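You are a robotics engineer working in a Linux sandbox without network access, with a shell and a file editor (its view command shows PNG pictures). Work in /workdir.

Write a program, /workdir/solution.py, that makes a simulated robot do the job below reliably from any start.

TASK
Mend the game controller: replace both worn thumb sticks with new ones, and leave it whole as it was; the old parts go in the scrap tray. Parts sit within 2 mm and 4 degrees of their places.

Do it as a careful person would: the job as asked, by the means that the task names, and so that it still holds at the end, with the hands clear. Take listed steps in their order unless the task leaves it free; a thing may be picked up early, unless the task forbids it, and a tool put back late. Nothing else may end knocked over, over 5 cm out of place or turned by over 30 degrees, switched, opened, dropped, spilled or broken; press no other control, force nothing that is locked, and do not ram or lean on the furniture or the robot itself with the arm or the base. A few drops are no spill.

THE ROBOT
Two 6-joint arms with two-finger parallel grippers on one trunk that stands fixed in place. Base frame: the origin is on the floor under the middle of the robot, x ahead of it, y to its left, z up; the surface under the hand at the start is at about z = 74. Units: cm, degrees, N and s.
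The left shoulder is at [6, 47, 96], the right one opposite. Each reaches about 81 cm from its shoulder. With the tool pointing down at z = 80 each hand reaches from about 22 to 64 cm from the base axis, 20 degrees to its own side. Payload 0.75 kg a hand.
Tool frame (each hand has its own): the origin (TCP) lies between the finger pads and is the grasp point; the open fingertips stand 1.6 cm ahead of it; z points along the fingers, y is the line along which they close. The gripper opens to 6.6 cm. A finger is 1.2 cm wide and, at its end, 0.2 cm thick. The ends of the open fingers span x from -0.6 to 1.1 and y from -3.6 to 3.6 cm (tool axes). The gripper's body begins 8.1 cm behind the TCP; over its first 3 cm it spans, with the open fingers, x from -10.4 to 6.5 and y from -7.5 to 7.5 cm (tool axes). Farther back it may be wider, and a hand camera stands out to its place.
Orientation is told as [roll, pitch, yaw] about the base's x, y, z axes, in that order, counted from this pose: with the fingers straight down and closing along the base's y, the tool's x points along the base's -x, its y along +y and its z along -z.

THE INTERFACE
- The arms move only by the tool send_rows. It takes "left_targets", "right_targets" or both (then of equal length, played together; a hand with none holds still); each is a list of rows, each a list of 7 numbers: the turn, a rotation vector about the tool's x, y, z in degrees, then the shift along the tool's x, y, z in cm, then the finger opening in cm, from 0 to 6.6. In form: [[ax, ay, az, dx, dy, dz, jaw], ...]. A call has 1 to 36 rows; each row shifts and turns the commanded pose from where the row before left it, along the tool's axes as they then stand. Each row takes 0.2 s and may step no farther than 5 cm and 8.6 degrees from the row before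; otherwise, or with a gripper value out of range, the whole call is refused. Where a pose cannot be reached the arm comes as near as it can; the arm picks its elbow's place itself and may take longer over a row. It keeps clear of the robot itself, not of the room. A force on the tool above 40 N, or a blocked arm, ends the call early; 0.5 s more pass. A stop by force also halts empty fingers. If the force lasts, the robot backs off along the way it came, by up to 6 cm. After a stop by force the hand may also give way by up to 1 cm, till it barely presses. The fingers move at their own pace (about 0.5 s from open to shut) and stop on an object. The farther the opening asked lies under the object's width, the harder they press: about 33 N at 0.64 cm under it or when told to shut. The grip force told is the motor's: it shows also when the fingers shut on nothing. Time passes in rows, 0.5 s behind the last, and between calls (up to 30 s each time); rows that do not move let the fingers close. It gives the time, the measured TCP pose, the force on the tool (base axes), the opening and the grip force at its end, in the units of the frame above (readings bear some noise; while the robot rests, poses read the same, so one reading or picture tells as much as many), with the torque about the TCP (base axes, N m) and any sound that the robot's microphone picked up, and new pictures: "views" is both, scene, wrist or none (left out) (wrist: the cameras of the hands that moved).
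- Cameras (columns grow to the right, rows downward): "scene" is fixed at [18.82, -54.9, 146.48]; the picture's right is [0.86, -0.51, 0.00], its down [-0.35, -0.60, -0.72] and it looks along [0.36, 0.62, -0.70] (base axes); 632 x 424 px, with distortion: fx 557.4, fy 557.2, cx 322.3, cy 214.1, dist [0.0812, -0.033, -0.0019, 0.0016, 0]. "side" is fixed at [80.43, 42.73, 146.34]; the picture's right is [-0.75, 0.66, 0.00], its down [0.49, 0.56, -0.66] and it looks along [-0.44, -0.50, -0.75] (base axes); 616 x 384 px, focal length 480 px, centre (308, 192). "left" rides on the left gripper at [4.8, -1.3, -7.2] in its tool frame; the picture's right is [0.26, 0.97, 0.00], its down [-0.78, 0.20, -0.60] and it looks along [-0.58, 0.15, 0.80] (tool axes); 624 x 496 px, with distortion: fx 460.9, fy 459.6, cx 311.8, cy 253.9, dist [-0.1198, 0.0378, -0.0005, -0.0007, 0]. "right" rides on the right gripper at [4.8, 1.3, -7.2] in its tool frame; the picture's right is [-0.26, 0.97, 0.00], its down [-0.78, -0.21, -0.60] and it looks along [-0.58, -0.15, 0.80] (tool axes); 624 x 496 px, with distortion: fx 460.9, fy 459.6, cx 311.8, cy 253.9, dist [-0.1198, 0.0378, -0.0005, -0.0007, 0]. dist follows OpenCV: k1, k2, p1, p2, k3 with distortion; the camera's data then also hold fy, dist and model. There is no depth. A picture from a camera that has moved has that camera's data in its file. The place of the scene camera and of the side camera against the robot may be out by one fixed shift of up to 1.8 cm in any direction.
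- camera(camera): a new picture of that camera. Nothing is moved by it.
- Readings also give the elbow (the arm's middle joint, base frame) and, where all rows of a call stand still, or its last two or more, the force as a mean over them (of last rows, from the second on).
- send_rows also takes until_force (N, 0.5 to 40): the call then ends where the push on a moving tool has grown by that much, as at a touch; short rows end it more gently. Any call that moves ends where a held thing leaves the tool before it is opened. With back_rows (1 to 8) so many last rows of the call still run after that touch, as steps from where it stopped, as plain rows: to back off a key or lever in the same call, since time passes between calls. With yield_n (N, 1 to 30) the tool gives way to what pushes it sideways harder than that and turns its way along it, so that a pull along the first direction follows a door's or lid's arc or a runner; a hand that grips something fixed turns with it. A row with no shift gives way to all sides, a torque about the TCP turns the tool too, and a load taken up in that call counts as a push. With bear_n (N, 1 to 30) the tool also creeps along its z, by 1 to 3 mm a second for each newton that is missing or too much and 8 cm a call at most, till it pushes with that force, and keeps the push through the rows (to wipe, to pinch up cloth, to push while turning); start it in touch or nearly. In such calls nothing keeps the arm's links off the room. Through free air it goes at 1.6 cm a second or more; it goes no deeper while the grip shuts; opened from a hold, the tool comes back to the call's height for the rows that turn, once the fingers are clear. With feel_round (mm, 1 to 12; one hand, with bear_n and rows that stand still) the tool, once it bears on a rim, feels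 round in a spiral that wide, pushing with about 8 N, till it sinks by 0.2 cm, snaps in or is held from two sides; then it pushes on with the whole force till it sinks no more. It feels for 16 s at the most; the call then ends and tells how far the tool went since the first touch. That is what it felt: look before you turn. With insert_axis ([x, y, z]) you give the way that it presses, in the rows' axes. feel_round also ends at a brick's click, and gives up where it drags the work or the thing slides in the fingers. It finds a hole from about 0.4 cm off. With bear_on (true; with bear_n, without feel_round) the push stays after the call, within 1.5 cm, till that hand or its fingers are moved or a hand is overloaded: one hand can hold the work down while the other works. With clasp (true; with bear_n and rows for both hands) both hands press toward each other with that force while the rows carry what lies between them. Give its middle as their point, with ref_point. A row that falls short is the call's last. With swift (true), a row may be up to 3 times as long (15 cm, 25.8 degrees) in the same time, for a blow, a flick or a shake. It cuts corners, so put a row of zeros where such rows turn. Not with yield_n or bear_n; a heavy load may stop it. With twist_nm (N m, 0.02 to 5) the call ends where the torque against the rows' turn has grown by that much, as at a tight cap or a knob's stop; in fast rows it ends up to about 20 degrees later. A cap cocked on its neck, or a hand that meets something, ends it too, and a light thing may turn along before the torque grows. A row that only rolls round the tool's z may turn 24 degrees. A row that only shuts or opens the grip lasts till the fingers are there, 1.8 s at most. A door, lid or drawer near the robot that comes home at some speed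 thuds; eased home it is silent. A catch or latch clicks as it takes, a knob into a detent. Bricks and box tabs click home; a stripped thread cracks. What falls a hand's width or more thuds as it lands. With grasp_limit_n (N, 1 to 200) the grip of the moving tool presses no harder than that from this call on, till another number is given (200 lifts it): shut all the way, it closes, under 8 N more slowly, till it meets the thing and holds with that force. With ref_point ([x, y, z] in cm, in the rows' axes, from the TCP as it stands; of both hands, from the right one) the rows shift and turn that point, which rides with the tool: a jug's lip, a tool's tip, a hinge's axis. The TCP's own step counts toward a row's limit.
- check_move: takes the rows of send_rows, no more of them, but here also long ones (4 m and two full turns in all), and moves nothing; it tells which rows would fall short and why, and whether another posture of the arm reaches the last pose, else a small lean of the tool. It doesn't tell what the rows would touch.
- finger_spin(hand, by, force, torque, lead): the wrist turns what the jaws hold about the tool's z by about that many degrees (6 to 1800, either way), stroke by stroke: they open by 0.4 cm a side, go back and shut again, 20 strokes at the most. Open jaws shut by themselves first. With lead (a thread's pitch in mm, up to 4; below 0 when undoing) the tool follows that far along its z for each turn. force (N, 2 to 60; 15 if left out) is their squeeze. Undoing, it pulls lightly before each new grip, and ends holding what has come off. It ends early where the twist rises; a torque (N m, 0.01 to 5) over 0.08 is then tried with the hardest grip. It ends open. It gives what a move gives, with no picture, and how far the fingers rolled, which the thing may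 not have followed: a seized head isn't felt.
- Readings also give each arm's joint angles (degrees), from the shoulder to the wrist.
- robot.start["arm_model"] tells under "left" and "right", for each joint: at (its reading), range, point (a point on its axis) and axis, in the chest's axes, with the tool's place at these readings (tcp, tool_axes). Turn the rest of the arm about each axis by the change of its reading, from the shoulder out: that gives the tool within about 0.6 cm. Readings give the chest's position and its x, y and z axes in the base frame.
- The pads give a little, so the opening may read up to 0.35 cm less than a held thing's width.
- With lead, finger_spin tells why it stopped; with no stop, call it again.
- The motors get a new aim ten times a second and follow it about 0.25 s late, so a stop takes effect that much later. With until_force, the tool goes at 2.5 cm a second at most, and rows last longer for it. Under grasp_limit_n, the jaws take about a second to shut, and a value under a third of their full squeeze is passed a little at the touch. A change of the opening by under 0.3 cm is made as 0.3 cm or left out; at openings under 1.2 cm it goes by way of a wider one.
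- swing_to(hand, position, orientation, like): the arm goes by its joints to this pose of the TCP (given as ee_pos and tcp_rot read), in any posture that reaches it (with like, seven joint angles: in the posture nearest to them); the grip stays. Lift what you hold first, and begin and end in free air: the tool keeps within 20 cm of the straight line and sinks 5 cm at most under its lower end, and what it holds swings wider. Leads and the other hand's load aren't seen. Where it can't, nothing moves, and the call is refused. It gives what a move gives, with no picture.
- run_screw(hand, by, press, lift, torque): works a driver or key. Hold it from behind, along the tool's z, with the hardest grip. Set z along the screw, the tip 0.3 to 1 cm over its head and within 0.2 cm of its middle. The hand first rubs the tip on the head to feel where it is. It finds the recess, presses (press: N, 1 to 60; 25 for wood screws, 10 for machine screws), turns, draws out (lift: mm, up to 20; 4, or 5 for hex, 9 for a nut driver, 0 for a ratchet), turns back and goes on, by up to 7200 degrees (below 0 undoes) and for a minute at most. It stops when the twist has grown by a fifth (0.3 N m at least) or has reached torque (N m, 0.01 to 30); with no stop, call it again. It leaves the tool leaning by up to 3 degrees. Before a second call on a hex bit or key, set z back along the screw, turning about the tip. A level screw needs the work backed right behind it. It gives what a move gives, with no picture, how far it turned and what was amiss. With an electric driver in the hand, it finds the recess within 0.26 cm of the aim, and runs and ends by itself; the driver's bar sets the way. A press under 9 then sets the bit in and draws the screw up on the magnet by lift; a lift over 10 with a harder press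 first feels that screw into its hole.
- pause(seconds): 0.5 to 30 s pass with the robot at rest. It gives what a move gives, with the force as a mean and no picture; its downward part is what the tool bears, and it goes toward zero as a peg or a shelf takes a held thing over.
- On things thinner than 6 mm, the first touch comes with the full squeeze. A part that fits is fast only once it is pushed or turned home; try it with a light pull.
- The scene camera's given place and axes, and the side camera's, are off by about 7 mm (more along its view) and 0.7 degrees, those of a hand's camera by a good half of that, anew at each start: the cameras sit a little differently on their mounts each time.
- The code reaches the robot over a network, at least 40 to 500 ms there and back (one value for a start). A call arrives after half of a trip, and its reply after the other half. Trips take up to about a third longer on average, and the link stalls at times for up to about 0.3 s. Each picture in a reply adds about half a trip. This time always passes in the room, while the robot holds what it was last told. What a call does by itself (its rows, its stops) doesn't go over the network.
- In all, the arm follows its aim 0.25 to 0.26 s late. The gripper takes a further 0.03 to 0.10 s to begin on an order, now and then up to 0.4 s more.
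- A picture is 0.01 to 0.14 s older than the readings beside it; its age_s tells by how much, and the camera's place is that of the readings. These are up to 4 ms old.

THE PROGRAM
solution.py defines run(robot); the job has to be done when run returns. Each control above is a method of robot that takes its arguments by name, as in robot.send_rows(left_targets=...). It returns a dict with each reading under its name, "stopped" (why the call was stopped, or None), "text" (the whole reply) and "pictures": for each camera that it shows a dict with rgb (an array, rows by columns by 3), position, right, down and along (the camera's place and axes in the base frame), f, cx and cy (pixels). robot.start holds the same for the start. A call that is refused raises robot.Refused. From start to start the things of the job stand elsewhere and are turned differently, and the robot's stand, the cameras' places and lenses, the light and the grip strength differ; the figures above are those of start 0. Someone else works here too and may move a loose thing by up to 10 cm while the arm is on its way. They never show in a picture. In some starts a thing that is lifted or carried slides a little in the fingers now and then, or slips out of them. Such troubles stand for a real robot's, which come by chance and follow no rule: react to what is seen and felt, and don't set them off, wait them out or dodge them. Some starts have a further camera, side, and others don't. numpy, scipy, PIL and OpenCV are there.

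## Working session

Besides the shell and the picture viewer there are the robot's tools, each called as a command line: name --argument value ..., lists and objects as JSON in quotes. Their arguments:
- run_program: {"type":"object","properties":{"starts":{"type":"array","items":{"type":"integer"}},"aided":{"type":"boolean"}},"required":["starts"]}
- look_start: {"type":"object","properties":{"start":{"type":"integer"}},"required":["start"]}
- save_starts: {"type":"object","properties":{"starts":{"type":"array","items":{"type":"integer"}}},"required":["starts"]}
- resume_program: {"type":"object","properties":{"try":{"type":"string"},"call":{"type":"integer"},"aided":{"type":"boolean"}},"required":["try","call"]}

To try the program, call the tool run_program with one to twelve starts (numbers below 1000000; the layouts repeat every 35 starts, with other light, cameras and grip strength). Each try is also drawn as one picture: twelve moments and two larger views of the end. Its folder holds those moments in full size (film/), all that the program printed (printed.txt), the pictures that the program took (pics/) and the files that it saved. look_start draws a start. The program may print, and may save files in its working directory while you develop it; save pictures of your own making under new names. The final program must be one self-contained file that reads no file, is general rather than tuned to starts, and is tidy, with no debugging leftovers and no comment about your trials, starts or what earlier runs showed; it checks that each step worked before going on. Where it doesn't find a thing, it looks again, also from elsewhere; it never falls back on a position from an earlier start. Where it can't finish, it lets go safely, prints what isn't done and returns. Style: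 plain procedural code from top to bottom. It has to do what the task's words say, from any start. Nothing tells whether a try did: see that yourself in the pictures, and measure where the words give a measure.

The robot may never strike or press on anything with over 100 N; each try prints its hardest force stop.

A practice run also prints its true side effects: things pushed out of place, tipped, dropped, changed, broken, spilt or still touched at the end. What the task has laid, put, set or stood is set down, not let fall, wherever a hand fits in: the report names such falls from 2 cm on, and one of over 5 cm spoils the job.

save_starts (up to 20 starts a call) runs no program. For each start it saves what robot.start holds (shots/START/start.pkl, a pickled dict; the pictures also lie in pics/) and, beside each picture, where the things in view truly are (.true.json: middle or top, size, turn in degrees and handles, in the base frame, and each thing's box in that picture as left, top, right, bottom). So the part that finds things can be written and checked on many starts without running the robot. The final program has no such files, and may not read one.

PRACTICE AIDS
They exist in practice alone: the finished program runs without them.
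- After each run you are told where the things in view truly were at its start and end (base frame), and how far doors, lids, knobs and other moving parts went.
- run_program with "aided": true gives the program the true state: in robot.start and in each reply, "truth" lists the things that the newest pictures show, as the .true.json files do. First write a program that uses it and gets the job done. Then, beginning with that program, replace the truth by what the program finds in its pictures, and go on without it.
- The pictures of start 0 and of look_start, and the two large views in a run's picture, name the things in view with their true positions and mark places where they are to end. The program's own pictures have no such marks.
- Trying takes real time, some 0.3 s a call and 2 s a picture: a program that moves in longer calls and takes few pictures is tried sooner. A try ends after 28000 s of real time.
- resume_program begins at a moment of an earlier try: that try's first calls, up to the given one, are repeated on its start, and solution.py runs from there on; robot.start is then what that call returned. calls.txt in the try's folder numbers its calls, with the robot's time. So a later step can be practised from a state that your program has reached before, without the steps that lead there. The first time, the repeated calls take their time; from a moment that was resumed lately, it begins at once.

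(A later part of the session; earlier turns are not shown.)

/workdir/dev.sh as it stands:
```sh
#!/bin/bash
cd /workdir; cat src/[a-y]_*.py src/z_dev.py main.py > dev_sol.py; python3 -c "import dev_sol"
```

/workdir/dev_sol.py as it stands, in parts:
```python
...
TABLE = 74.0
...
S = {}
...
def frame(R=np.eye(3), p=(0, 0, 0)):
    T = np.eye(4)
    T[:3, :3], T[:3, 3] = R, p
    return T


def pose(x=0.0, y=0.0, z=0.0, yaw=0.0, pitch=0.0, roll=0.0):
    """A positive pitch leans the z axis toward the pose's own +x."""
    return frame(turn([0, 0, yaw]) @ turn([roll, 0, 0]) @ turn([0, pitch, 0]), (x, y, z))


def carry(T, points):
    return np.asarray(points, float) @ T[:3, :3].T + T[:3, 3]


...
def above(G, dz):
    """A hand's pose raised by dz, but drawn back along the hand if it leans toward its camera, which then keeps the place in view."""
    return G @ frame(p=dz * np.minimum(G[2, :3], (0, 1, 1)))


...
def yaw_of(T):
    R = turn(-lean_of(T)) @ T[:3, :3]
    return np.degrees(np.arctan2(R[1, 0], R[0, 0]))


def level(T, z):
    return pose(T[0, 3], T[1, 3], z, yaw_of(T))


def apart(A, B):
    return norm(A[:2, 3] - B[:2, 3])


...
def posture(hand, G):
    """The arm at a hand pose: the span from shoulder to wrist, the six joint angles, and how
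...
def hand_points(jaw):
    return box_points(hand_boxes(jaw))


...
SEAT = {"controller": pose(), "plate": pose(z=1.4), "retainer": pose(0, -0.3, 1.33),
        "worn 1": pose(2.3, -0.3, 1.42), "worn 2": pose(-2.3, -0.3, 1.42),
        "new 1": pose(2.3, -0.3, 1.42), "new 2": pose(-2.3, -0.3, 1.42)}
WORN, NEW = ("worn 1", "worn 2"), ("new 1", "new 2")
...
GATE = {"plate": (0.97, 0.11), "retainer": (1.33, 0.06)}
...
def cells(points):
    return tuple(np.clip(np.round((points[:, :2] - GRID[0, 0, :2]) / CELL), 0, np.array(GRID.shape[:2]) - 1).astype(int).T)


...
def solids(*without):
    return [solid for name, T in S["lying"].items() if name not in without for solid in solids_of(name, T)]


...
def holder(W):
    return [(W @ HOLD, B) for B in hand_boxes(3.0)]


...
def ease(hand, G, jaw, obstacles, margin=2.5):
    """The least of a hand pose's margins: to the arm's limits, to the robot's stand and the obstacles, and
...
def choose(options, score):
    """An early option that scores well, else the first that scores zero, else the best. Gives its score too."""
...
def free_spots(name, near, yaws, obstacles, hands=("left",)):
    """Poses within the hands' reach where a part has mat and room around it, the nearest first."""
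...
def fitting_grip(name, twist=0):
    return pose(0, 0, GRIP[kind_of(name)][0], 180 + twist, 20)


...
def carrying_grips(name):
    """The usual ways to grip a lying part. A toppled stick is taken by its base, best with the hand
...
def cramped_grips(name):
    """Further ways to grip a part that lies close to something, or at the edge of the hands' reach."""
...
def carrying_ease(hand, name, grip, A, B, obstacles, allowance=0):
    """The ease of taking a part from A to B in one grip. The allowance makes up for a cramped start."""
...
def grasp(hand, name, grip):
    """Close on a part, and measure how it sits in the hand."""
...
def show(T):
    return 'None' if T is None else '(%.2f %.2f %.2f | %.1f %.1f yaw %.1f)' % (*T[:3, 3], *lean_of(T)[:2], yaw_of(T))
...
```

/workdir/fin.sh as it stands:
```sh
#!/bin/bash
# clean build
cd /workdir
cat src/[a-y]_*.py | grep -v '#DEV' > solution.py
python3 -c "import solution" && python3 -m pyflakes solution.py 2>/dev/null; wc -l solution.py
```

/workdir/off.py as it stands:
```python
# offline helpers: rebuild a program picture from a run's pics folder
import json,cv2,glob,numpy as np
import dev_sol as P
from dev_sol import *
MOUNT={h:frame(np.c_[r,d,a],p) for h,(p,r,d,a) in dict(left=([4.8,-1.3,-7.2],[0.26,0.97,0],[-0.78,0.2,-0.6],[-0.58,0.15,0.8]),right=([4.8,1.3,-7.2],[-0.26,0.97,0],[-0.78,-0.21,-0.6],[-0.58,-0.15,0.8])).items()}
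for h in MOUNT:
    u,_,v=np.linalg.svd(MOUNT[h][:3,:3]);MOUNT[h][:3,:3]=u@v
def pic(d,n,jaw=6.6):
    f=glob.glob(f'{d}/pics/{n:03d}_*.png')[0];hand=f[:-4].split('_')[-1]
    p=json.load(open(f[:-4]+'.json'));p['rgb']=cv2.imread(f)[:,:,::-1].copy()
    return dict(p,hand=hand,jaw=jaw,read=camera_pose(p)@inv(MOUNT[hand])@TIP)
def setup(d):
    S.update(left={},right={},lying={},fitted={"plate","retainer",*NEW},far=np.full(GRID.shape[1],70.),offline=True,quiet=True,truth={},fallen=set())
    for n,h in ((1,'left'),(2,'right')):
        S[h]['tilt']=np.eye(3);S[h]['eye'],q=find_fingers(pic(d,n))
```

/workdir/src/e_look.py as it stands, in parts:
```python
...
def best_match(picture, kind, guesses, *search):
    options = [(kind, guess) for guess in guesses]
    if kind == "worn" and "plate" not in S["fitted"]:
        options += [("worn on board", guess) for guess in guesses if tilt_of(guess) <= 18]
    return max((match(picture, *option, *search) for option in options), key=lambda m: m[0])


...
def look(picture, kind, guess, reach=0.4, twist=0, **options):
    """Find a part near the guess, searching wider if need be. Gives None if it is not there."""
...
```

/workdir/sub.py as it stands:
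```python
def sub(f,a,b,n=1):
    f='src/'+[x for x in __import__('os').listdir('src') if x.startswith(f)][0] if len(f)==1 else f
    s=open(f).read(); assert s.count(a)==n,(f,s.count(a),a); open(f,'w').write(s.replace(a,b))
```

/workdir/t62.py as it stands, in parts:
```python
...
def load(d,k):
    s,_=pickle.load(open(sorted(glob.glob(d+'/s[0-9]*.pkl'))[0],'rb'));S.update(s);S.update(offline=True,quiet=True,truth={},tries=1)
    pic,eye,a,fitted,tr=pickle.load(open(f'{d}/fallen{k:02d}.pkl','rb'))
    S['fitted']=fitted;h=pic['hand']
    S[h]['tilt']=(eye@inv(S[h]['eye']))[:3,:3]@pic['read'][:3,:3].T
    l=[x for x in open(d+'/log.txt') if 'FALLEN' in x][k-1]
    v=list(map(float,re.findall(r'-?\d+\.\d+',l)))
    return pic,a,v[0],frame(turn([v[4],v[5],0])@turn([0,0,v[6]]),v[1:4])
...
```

```bash
cd /workdir && ./dev.sh; ls runs/070_start259/*.pkl; cat > t68.py <<'E'
import pickle
from dev_sol import *
s,_=pickle.load(open('runs/070_start259/s7.pkl','rb'));S.update(s)
name='retainer';T=S['lying'][name];print(S['left']['tilt'].round(3),S['far'][::8])
for g in carrying_grips(name)+cramped_grips(name):
    out=[]
    for dz in (0,5):
        G=above(T@g,dz);span,angles,_=posture('left',frame(S['left']['tilt'].T@G[:3,:3],G[:3,3]))
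        pts=carry(G,hand_points(4.2));ahead=np.min(S["far"][cells(pts)[1]]+0.5*(pts[:,2]-TABLE)-pts[:,0])
        out.append('%.1f span %.1f %s ahead %.1f'%(ease('left',G,4.2,solids(name)),span,angles.round(0),ahead))
    print(show(g),*out)
E
python3 t68.py
```

```text
runs/070_start259/s7.pkl
[[1. 0. 0.]
 [0. 1. 0.]
 [0. 0. 1.]] [50.   50.   63.75 63.75 63.5  63.5  63.5  63.25 63.25 62.5  62.5  62.5  62.75 66.   66.   66.   66.   66.   66.75 66.75 66.75 66.25 63.5  62.75 62.75 62.75 63.   66.25 66.5  66.75 67.25 67.25 67.5
 68.25 71.25 80.5  80.25 74.   74.   74.   74.   74.25 75.25 76.25 77.25 76.5  76.25 50.  ]
(0.00 0.00 0.35 | -0.0 -20.0 yaw 180.0) -7.5 span 65.6 [ -11.    1.    0.  -18.   80. -116.] ahead -0.9 -7.6 span 65.7 [ -11.   -3.   -0.  -18.   84. -117.] ahead 1.6
(0.00 0.00 0.35 | -0.0 20.0 yaw 0.0) -16.0 span 74.1 [-21.   1.  -0.  16. 101.  53.] ahead -8.5 -16.0 span 74.1 [-21.  -3.   0.  16. 105.  54.] ahead -6.0
(0.00 0.00 0.50 | -0.0 -35.0 yaw 180.0) -7.6 span 63.6 [  -7.    4.    0.  -33.   74. -108.] ahead -0.7 -5.8 span 63.5 [  -7.   -1.    0.  -33.   77. -110.] ahead 1.8
(0.00 0.00 0.50 | -0.0 35.0 yaw 0.0) -19.2 span 77.3 [-24.   3.   0.  27. 110.  53.] ahead -11.0 -19.1 span 77.2 [-24.  -1.   0.  28. 113.  55.] ahead -8.5
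(0.00 0.00 0.35 | -0.0 0.0 yaw 180.0) -11.2 span 69.3 [ -16.    0.    0.    0.   90. -123.] ahead -4.2 -11.4 span 69.5 [ -16.   -4.    0.    0.   94. -123.] ahead -1.7
(0.00 0.00 0.35 | -0.0 0.0 yaw 0.0) -11.6 span 69.7 [-17.   0.   0.   0.  90.  56.] ahead -5.1 -11.8 span 69.9 [-17.  -4.   0.   0.  94.  56.] ahead -2.6
(0.00 0.00 0.35 | 0.0 20.0 yaw 180.0) -15.5 span 73.6 [ -21.    1.    0.   16.  101. -127.] ahead -7.2 -16.6 span 74.7 [ -22.   -2.   -0.   16.  105. -127.] ahead -6.9
(0.00 0.00 0.35 | -0.0 -20.0 yaw 0.0) -7.8 span 65.9 [-11.   1.   0. -18.  80.  64.] ahead -1.0 -7.1 span 65.2 [-10.  -3.  -0. -18.  84.  64.] ahead 1.7
(-0.00 -0.25 0.40 | -20.0 0.0 yaw 90.0) -17.8 span 75.9 [-13.   1.   0. -10. 106. -32.] ahead -8.7 -17.8 span 75.9 [-13.  -3.  -0. -11. 110. -32.] ahead -6.2
(-0.00 0.25 0.40 | 20.0 0.0 yaw -90.0) -6.6 span 63.4 [-20.   1.  -0.  12.  73. 141.] ahead -3.8 -5.4 span 63.5 [-20.  -3.   0.  12.  77. 142.] ahead -1.3
(0.00 0.00 0.40 | -0.0 0.0 yaw 90.0) -11.7 span 69.8 [-16.   0.  -0.   0.  90. -33.] ahead -5.4 -11.9 span 70.0 [-16.  -4.  -0.   0.  94. -33.] ahead -2.9
(0.00 0.00 0.40 | -0.0 0.0 yaw -90.0) -11.1 span 69.2 [-17.   0.  -0.   0.  90. 146.] ahead -5.4 -11.3 span 69.4 [-17.  -4.   0.   0.  94. 146.] ahead -2.9
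(0.00 0.25 0.40 | 20.0 -0.0 yaw 90.0) -6.5 span 64.0 [-20.   1.   0.  12.  73. -39.] ahead -3.8 -4.9 span 62.8 [-21.  -3.   0.  12.  77. -39.] ahead -0.3
(0.00 -0.25 0.40 | -20.0 -0.0 yaw -90.0) -17.2 span 75.3 [-14.   1.  -0. -10. 106. 148.] ahead -7.6 -18.6 span 76.7 [-13.  -2.   0. -10. 110. 148.] ahead -6.5
(-0.00 -0.49 0.57 | -39.0 0.0 yaw 90.0) -23.1 span 81.2 [-11.   3.   0. -20. 120. -33.] ahead -13.5 -22.9 span 81.0 [-11.  -0.   0. -21. 124. -35.] ahead -11.0
(-0.00 0.49 0.57 | 39.0 0.0 yaw -90.0) -2.8 span 59.0 [-24.  -8.  26.  35.  46. 121.] ahead -2.5 -0.7 span 58.8 [-24. -14.  28.  33.  49. 124.] ahead -0.0
(0.00 0.49 0.57 | 39.0 -0.0 yaw 90.0) -3.3 span 59.4 [-23.  -7.  23.  33.  48. -57.] ahead -2.5 0.4 span 57.4 [-25. -17.  37.  36.  45. -62.] ahead 0.4
(0.00 -0.49 0.57 | -39.0 -0.0 yaw -90.0) -22.5 span 80.6 [-11.   3.  -0. -20. 121. 147.] ahead -10.7 -24.6 span 82.7 [-11.   1.   0. -20. 123. 147.] ahead -10.8
```

```bash
cd /workdir && ls runs/*/s2.pkl | wc -l; cat > t69.py <<'E'
# offline: parking distances
import sys,time,pickle,glob
from dev_sol import *
import dev_sol as P
fs={}
for f in sorted(glob.glob('runs/0[3-6]*/s2.pkl')): fs[int(f.split('start')[1].split('/')[0])%35]=f
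def park(name,reach):
    W,grip=S['lying']['controller'],fitting_grip(name)
    obstacles=solids('controller')+holder(W)
    near=level(S['lying']['tray'],W[2,3]) if name in WORN else W@pose(-18,0)
    spots=free_spots(name,near,yaw_of(W)+np.array([0,-30,15,-60,-85]),solids()+holder(W))
    spots=(T for T in spots if norm(T[:2,3]-(6,47))<reach)
    return choose(spots,lambda T:carrying_ease('left',name,grip,W@SEAT[name],T,obstacles))
for k,f in sorted(fs.items())[int(sys.argv[1])::2]:
    line='%2d'%k
    for reaches in ((64,),(56,60,64)):
        s,_=pickle.load(open(f,'rb'));S.clear();S.update(s);t=time.time()
        if 'plate' not in S['lying'] or 'far' not in S: break
        del S['lying']['plate'];S['fitted'].add('plate');line+=' |'
        for name in ('plate','retainer',*WORN):
            for r in reaches if name in GATE else (64,):
                T,v=park(name,r)
                if v>-0.5: break
            if T is None: line+=' NONE';break
            S['lying'][name]=T;S['fitted'].remove(name);line+=' %2.0f,%3.0f:%2.0f(%4.1f)'%(*T[:2,3],norm(T[:2,3]-(6,47)),v)
        line+=' %2.0fs'%(time.time()-t)
    print(line,flush=True)
E
timeout 550 python3 t69.py 0 > o1.txt 2>&1 & timeout 550 python3 t69.py 1 > o2.txt 2>&1; wait; sort -n o1.txt o2.txt
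```

```text
50
 0 | 42, 22:44( 1.1) 58, 20:58( 1.3) 47, -0:63( 0.4) 52,  4:63( 0.1)  2s | 42, 22:44( 1.1) 30, 22:35( 0.4) 47, -0:63( 0.4) 52,  4:63( 0.1)  2s
 1 | 44, 24:45( 1.1) 36, 24:39( 0.5) 47, -0:63( 0.9) 52,  4:63( 1.0)  1s | 44, 24:45( 1.1) 36, 24:39( 0.5) 47, -0:63( 0.9) 52,  4:63( 1.0)  2s
 2
 3 | 41, 19:45( 1.1) 56, 18:58( 0.6) 30,  8:46( 0.9) 52, 25:51( 2.1)  6s | 41, 19:45( 1.1) 34, 19:39( 0.5) 54, 10:61( 0.9) 56, 16:59( 1.1)  3s
 4
 5
 6 | 41, 34:37( 1.1) 52, 38:46( 0.7) 48,  6:59( 0.9) 54,  7:63( 0.5)  3s | 41, 34:37( 1.1) 52, 38:46( 0.7) 48,  6:59( 0.9) 54,  7:63( 0.5)  3s
 7
 8 | 34, 16:41( 1.1) 24, 18:35(-0.9) 29,  6:47( 0.6) 46, 10:54( 1.3)  5s | 34, 16:41( 1.1) 24, 18:35(-0.9) 29,  6:47( 0.6) 46, 10:54( 1.3) 12s
 9
10
11
12
13 | 48, 34:44( 1.1) 36, 34:33( 0.6) 54, 14:58( 0.9) 60, 18:62( 0.4)  8s | 48, 34:44( 1.1) 36, 34:33( 0.6) 54, 14:58( 0.9) 60, 18:62( 0.4)  7s
14 | 46, 32:42( 1.1) 58, 18:59( 1.3) 56,  8:63( 0.2) 36, 18:42( 0.0)  5s | 46, 32:42( 1.1) 36, 22:39( 0.7) 56,  8:63( 0.2) 59, 14:62( 0.7)  2s
15 | 41, 20:44( 1.1) 28, 22:33( 1.2) 47, -2:64( 0.9) 47,  4:59( 1.8)  2s | 41, 20:44( 1.1) 28, 22:33( 1.2) 47, -2:64( 0.9) 47,  4:59( 1.8)  2s
16 | 41, 34:37( 1.1) 53, 32:49( 0.9) 46,  4:58( 0.4) 56, 10:62( 0.7)  5s | 41, 34:37( 1.1) 53, 32:49( 0.9) 46,  4:58( 0.4) 56, 10:62( 0.7)  5s
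17 | 54, 22:55( 1.1) 40, 20:43( 1.3) 54,  7:63( 0.5) 35, 10:47( 1.2)  5s | 54, 22:55( 1.1) 40, 20:43( 1.3) 54,  7:63( 0.5) 35, 10:47( 1.2)  4s
18 | 38, 25:39( 0.6) 47, 19:50( 0.8) 47, -0:63( 0.9) 47,  6:58( 2.1)  2s | 38, 25:39( 0.6) 47, 19:50( 0.8) 47, -0:63( 0.9) 47,  6:58( 2.1)  2s
19 | 46, 34:42( 1.1) 38, 36:34( 0.7) 53,  4:64( 0.2) 53, 10:60( 2.0)  4s | 46, 34:42( 1.1) 38, 36:34( 0.7) 53,  4:64( 0.2) 53, 10:60( 2.0)  5s
22 | 50, 25:49( 1.1) 42, 26:42( 0.7) 53,  4:64( 0.1) 59, 14:62( 0.4)  2s | 50, 25:49( 1.1) 42, 26:42( 0.7) 53,  4:64( 0.1) 59, 14:62( 0.4)  1s
23 | 42, 18:47( 0.9) 52, 10:59( 1.3) 48, -0:64( 0.9) 30,  6:48( 0.8)  2s | 42, 18:47( 0.9) 29, 14:40( 1.3) 48, -0:64( 0.9) 53,  4:64( 0.7)  3s
24 | 42, 22:44( 1.1) 56, 22:56( 0.6) 50,  6:60( 0.8) 50, 12:57( 2.3)  4s | 42, 22:44( 1.1) 56, 22:56( 0.6) 50,  6:60( 0.8) 50, 12:57( 2.3)  3s
25 | 38, 25:39( 0.6) 54, 26:53( 0.8) 58, 10:63( 0.5) 62, 22:61( 1.6)  3s | 38, 25:39( 0.6) 54, 26:53( 0.8) 58, 10:63( 0.5) 62, 22:61( 1.6)  3s
26 | 46, 32:42( 1.1) 52, 25:51( 0.6) 52,  2:64( 0.2) 53,  8:61( 1.1)  2s | 46, 32:42( 1.1) 52, 25:51( 0.6) 52,  2:64( 0.2) 53,  8:61( 1.1)  2s
27 | 52, 24:51( 1.1) 38, 16:45( 0.9) 48,  1:63( 0.9) 53,  6:63( 0.7)  1s | 52, 24:51( 1.1) 38, 16:45( 0.9) 48,  1:63( 0.9) 53,  6:63( 0.7)  1s
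28 | 44, 20:46( 0.8) 34, 28:33( 0.9) 47, -2:64( 0.8) 52,  2:64( 1.3)  1s | 44, 20:46( 0.8) 34, 28:33( 0.9) 47, -2:64( 0.8) 52,  2:64( 1.3)  1s
29 | 30, 14:41( 0.6) 52,  8:60( 1.3) 48, -0:64( 0.2) 46, 12:53( 1.1)  3s | 30, 14:41( 0.6) 52,  8:60( 1.3) 48, -0:64( 0.2) 46, 12:53( 1.1)  4s
30 | 40, 19:44( 1.1) 52, 20:53( 0.8) 47, -2:64( 0.9) 52,  2:64( 1.1)  1s | 40, 19:44( 1.1) 52, 20:53( 0.8) 47, -2:64( 0.9) 52,  2:64( 1.1)  1s
31 | 28, 30:28( 1.1) 42, 36:38( 1.2) 48,  2:62( 0.1) 44,  6:56( 1.0)  2s | 28, 30:28( 1.1) 42, 36:38( 1.2) 48,  2:62( 0.1) 44,  6:56( 1.0)  2s
32 | 53, 14:57( 1.0) 40, 20:43( 1.2) 30,  8:46( 0.6) 24, 10:41( 0.3)  3s | 34, 19:39( 1.0) 52, 18:54( 1.3) 50,  8:58( 0.9) 56,  8:63( 0.8)  2s
33 | 41, 20:44( 1.1) 54,  7:63( 0.8) 32,  8:46( 0.7) 44, 14:50( 0.9)  3s | 41, 20:44( 1.1) 32,  8:46( 0.8) 52,  2:64( 0.5) 53,  8:61( 1.0)  3s
34 | 41, 25:41( 1.1) 28, 22:33( 1.3) 50,  4:62( 0.4) 54,  8:62( 0.9)  2s | 41, 25:41( 1.1) 28, 22:33( 1.3) 50,  4:62( 0.4) 54,  8:62( 0.9)  2s
```

```bash
cd /workdir && python3 - <<'E'
from sub import sub
sub('f', '''def free_spots(name, near, yaws, obstacles, hands=("left",)):''', '''def free_spots(name, near, yaws, obstacles, hands=("left",), reach=64):''')
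sub('f', '''axis=1) < 64]''', '''axis=1) < reach]''')
sub('f', '''def plan_fitting(name''', '''def plan_parking(name):
    """Where to lay a part that comes off, and the ease: a worn stick toward the tray, the others beside the
    controller, and not at arm's length if there is room nearer."""
    W = S["lying"]["controller"]
    near = level(S["lying"]["tray"], W[2, 3]) if name in WORN else W @ pose(-18, 0)
    yaws, obstacles = yaw_of(W) + np.array([0, -30, 15, -60, -85]), solids("controller") + holder(W)
    for reach in (64,) if name in WORN else (56, 60, 64):
        spots = free_spots(name, near, yaws, solids() + holder(W), reach=reach)
        spot, value = choose(spots, lambda T: carrying_ease("left", name, fitting_grip(name), W @ SEAT[name], T, obstacles))
        if value > -0.5:
            break
    return spot, value


def plan_fitting(name''')
sub('h', '''    W, grip = S["lying"]["controller"], fitting_grip(name)
    obstacles = solids("controller") + holder(W)
    near = level(S["lying"]["tray"], W[2, 3]) if name in WORN else W @ pose(-18, 0)
    spots = free_spots(name, near, yaw_of(W) + np.array([0, -30, 15, -60, -85]), solids() + holder(W))
    spot, value = choose(spots, lambda T: carrying_ease("left", name, grip, W @ SEAT[name], T, obstacles))
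''', '''    spot, value = plan_parking(name)
''')
sub('h', '''    grasp("left", name, grip)
    if S.get("loosened")''', '''    grasp("left", name, fitting_grip(name))
    if S.get("loosened")''')
E
./dev.sh; cat > t70.py <<'E'
import pickle
from dev_sol import *
s,_=pickle.load(open('runs/070_start259/s7.pkl','rb'));S.update(s)
L=S['lying'];S['fitted']={'plate','retainer',*WORN}
for n in S['fitted']: del L[n]
L['new 1']=pose(56.5,27.7,74,156);L['new 2']=pose(57.7,32.8,74,-177)
for n in ('plate','retainer',*WORN):
    T,v=plan_parking(n);print(n,show(T),v,norm(T[:2,3]-(6,47)));L[n]=T;S['fitted'].remove(n)
E
python3 t70.py
```

```text
plate (48.50 32.50 74.00 | -0.0 0.0 yaw -86.0) 1.0873678526185948 44.90545623863541
retainer (41.00 32.50 74.00 | -0.0 0.0 yaw -86.0) 0.6002188351029465 37.88469347902923
worn 1 (57.50 10.00 74.00 | -0.0 0.0 yaw -71.0) 0.6594038482851943 63.413326675076746
worn 2 (59.00 16.00 74.00 | -0.0 0.0 yaw -86.0) 0.5477051533141264 61.40032573203501
```

```bash
cd /workdir && cat > t71.py <<'E'
# offline: seated worn sticks are recognised in their seats
from off import *
import re,sys
for d in sorted(glob.glob('runs/062_start*'))+sorted(glob.glob('runs/059_start*')):
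    setup(d);S['fitted']=set(WORN);S['tries']=0
    ns=sorted(int(f.split('/')[-1].split('_')[0]) for f in glob.glob(d+'/pics/*_left.png'))
    done=0
    for n in ns[14:]:
        p=pic(d,n,4.4);G=p['read'];rgb=p['rgb'].astype(int)
        green=((rgb[...,1]>rgb[...,0]+25)&(rgb[...,1]>rgb[...,2]+10)).mean();orange=((rgb[...,0]>rgb[...,2]+110)).mean()
        if not(80<G[2,3]<83 and green>0.04 and orange<0.03): continue
        g=level(G@inv(SEAT['worn 1']@pose(0,0,5.95,180,20)),74)
        W=look(p,'board',g,2.5,8,others=[('worn',g@SEAT[w]) for w in WORN])
        if W is None: continue
        out=[]
        for w in WORN:
            m=best_match(p,'worn',[W@SEAT[w]],0.4,0,(),(4,4,8,3,3,1));T=look(p,'worn',W@SEAT[w],askew=4)
            out.append('%.2f %s'%(m[0],None if T is None else round(apart(T,W@SEAT[w]),2)))
        print(d,n,out,flush=True);break
E
timeout 500 python3 t71.py
```

```text
runs/062_start248 188 ['0.75 0.03', '0.75 0.05']
runs/062_start249 227 ['0.70 0.03', '0.76 0.01']
runs/062_start250 197 ['0.74 0.02', '0.72 0.02']
runs/062_start251 160 ['0.71 0.03', '0.81 0.01']
runs/062_start252 134 ['0.75 0.01', '0.77 0.03']
runs/062_start253 139 ['0.71 0.03', '0.95 0.5']
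runs/062_start254 131 ['0.74 0.03', '0.78 0.02']
runs/062_start255 153 ['0.72 0.01', '0.79 0.01']
runs/062_start256 196 ['0.75 0.02', '0.78 0.05']
runs/062_start257 182 ['0.62 0.03', '0.79 0.06']
runs/062_start258 203 ['0.64 0.03', '0.73 0.02']
runs/062_start259 176 ['0.70 0.01', '0.74 0.03']
runs/059_start236 175 ['0.74 0.04', '0.79 0.01']
runs/059_start237 152 ['0.75 0.02', '0.79 0.01']
runs/059_start238 168 ['0.73 0.02', '0.76 0.01']
runs/059_start239 217 ['0.72 0.04', '0.82 0.03']
runs/059_start240 182 ['0.66 0.01', '0.76 0.03']
runs/059_start241 158 ['0.71 0.04', '0.82 0.03']
runs/059_start242 190 ['0.71 0.05', '0.80 0.02']
runs/059_start243 187 ['0.71 0.05', '0.81 0.03']
runs/059_start244 182 ['0.76 0.0', '0.77 0.03']
runs/059_start245 177 ['0.79 0.02', '0.78 0.01']
runs/059_start246 134 ['0.74 0.02', '0.77 0.02']
runs/059_start247 129 ['0.76 0.06', '0.81 0.02']
```

```bash
cd /workdir && python3 - <<'E'
from sub import sub
sub('h','apart(T, seat) > 0.8','apart(T, seat) > 0.6')
E
./fin.sh && cp solution.py final_v4.py && rm -rf src_v8 && cp -r src src_v8
```

```text
1737 solution.py
```

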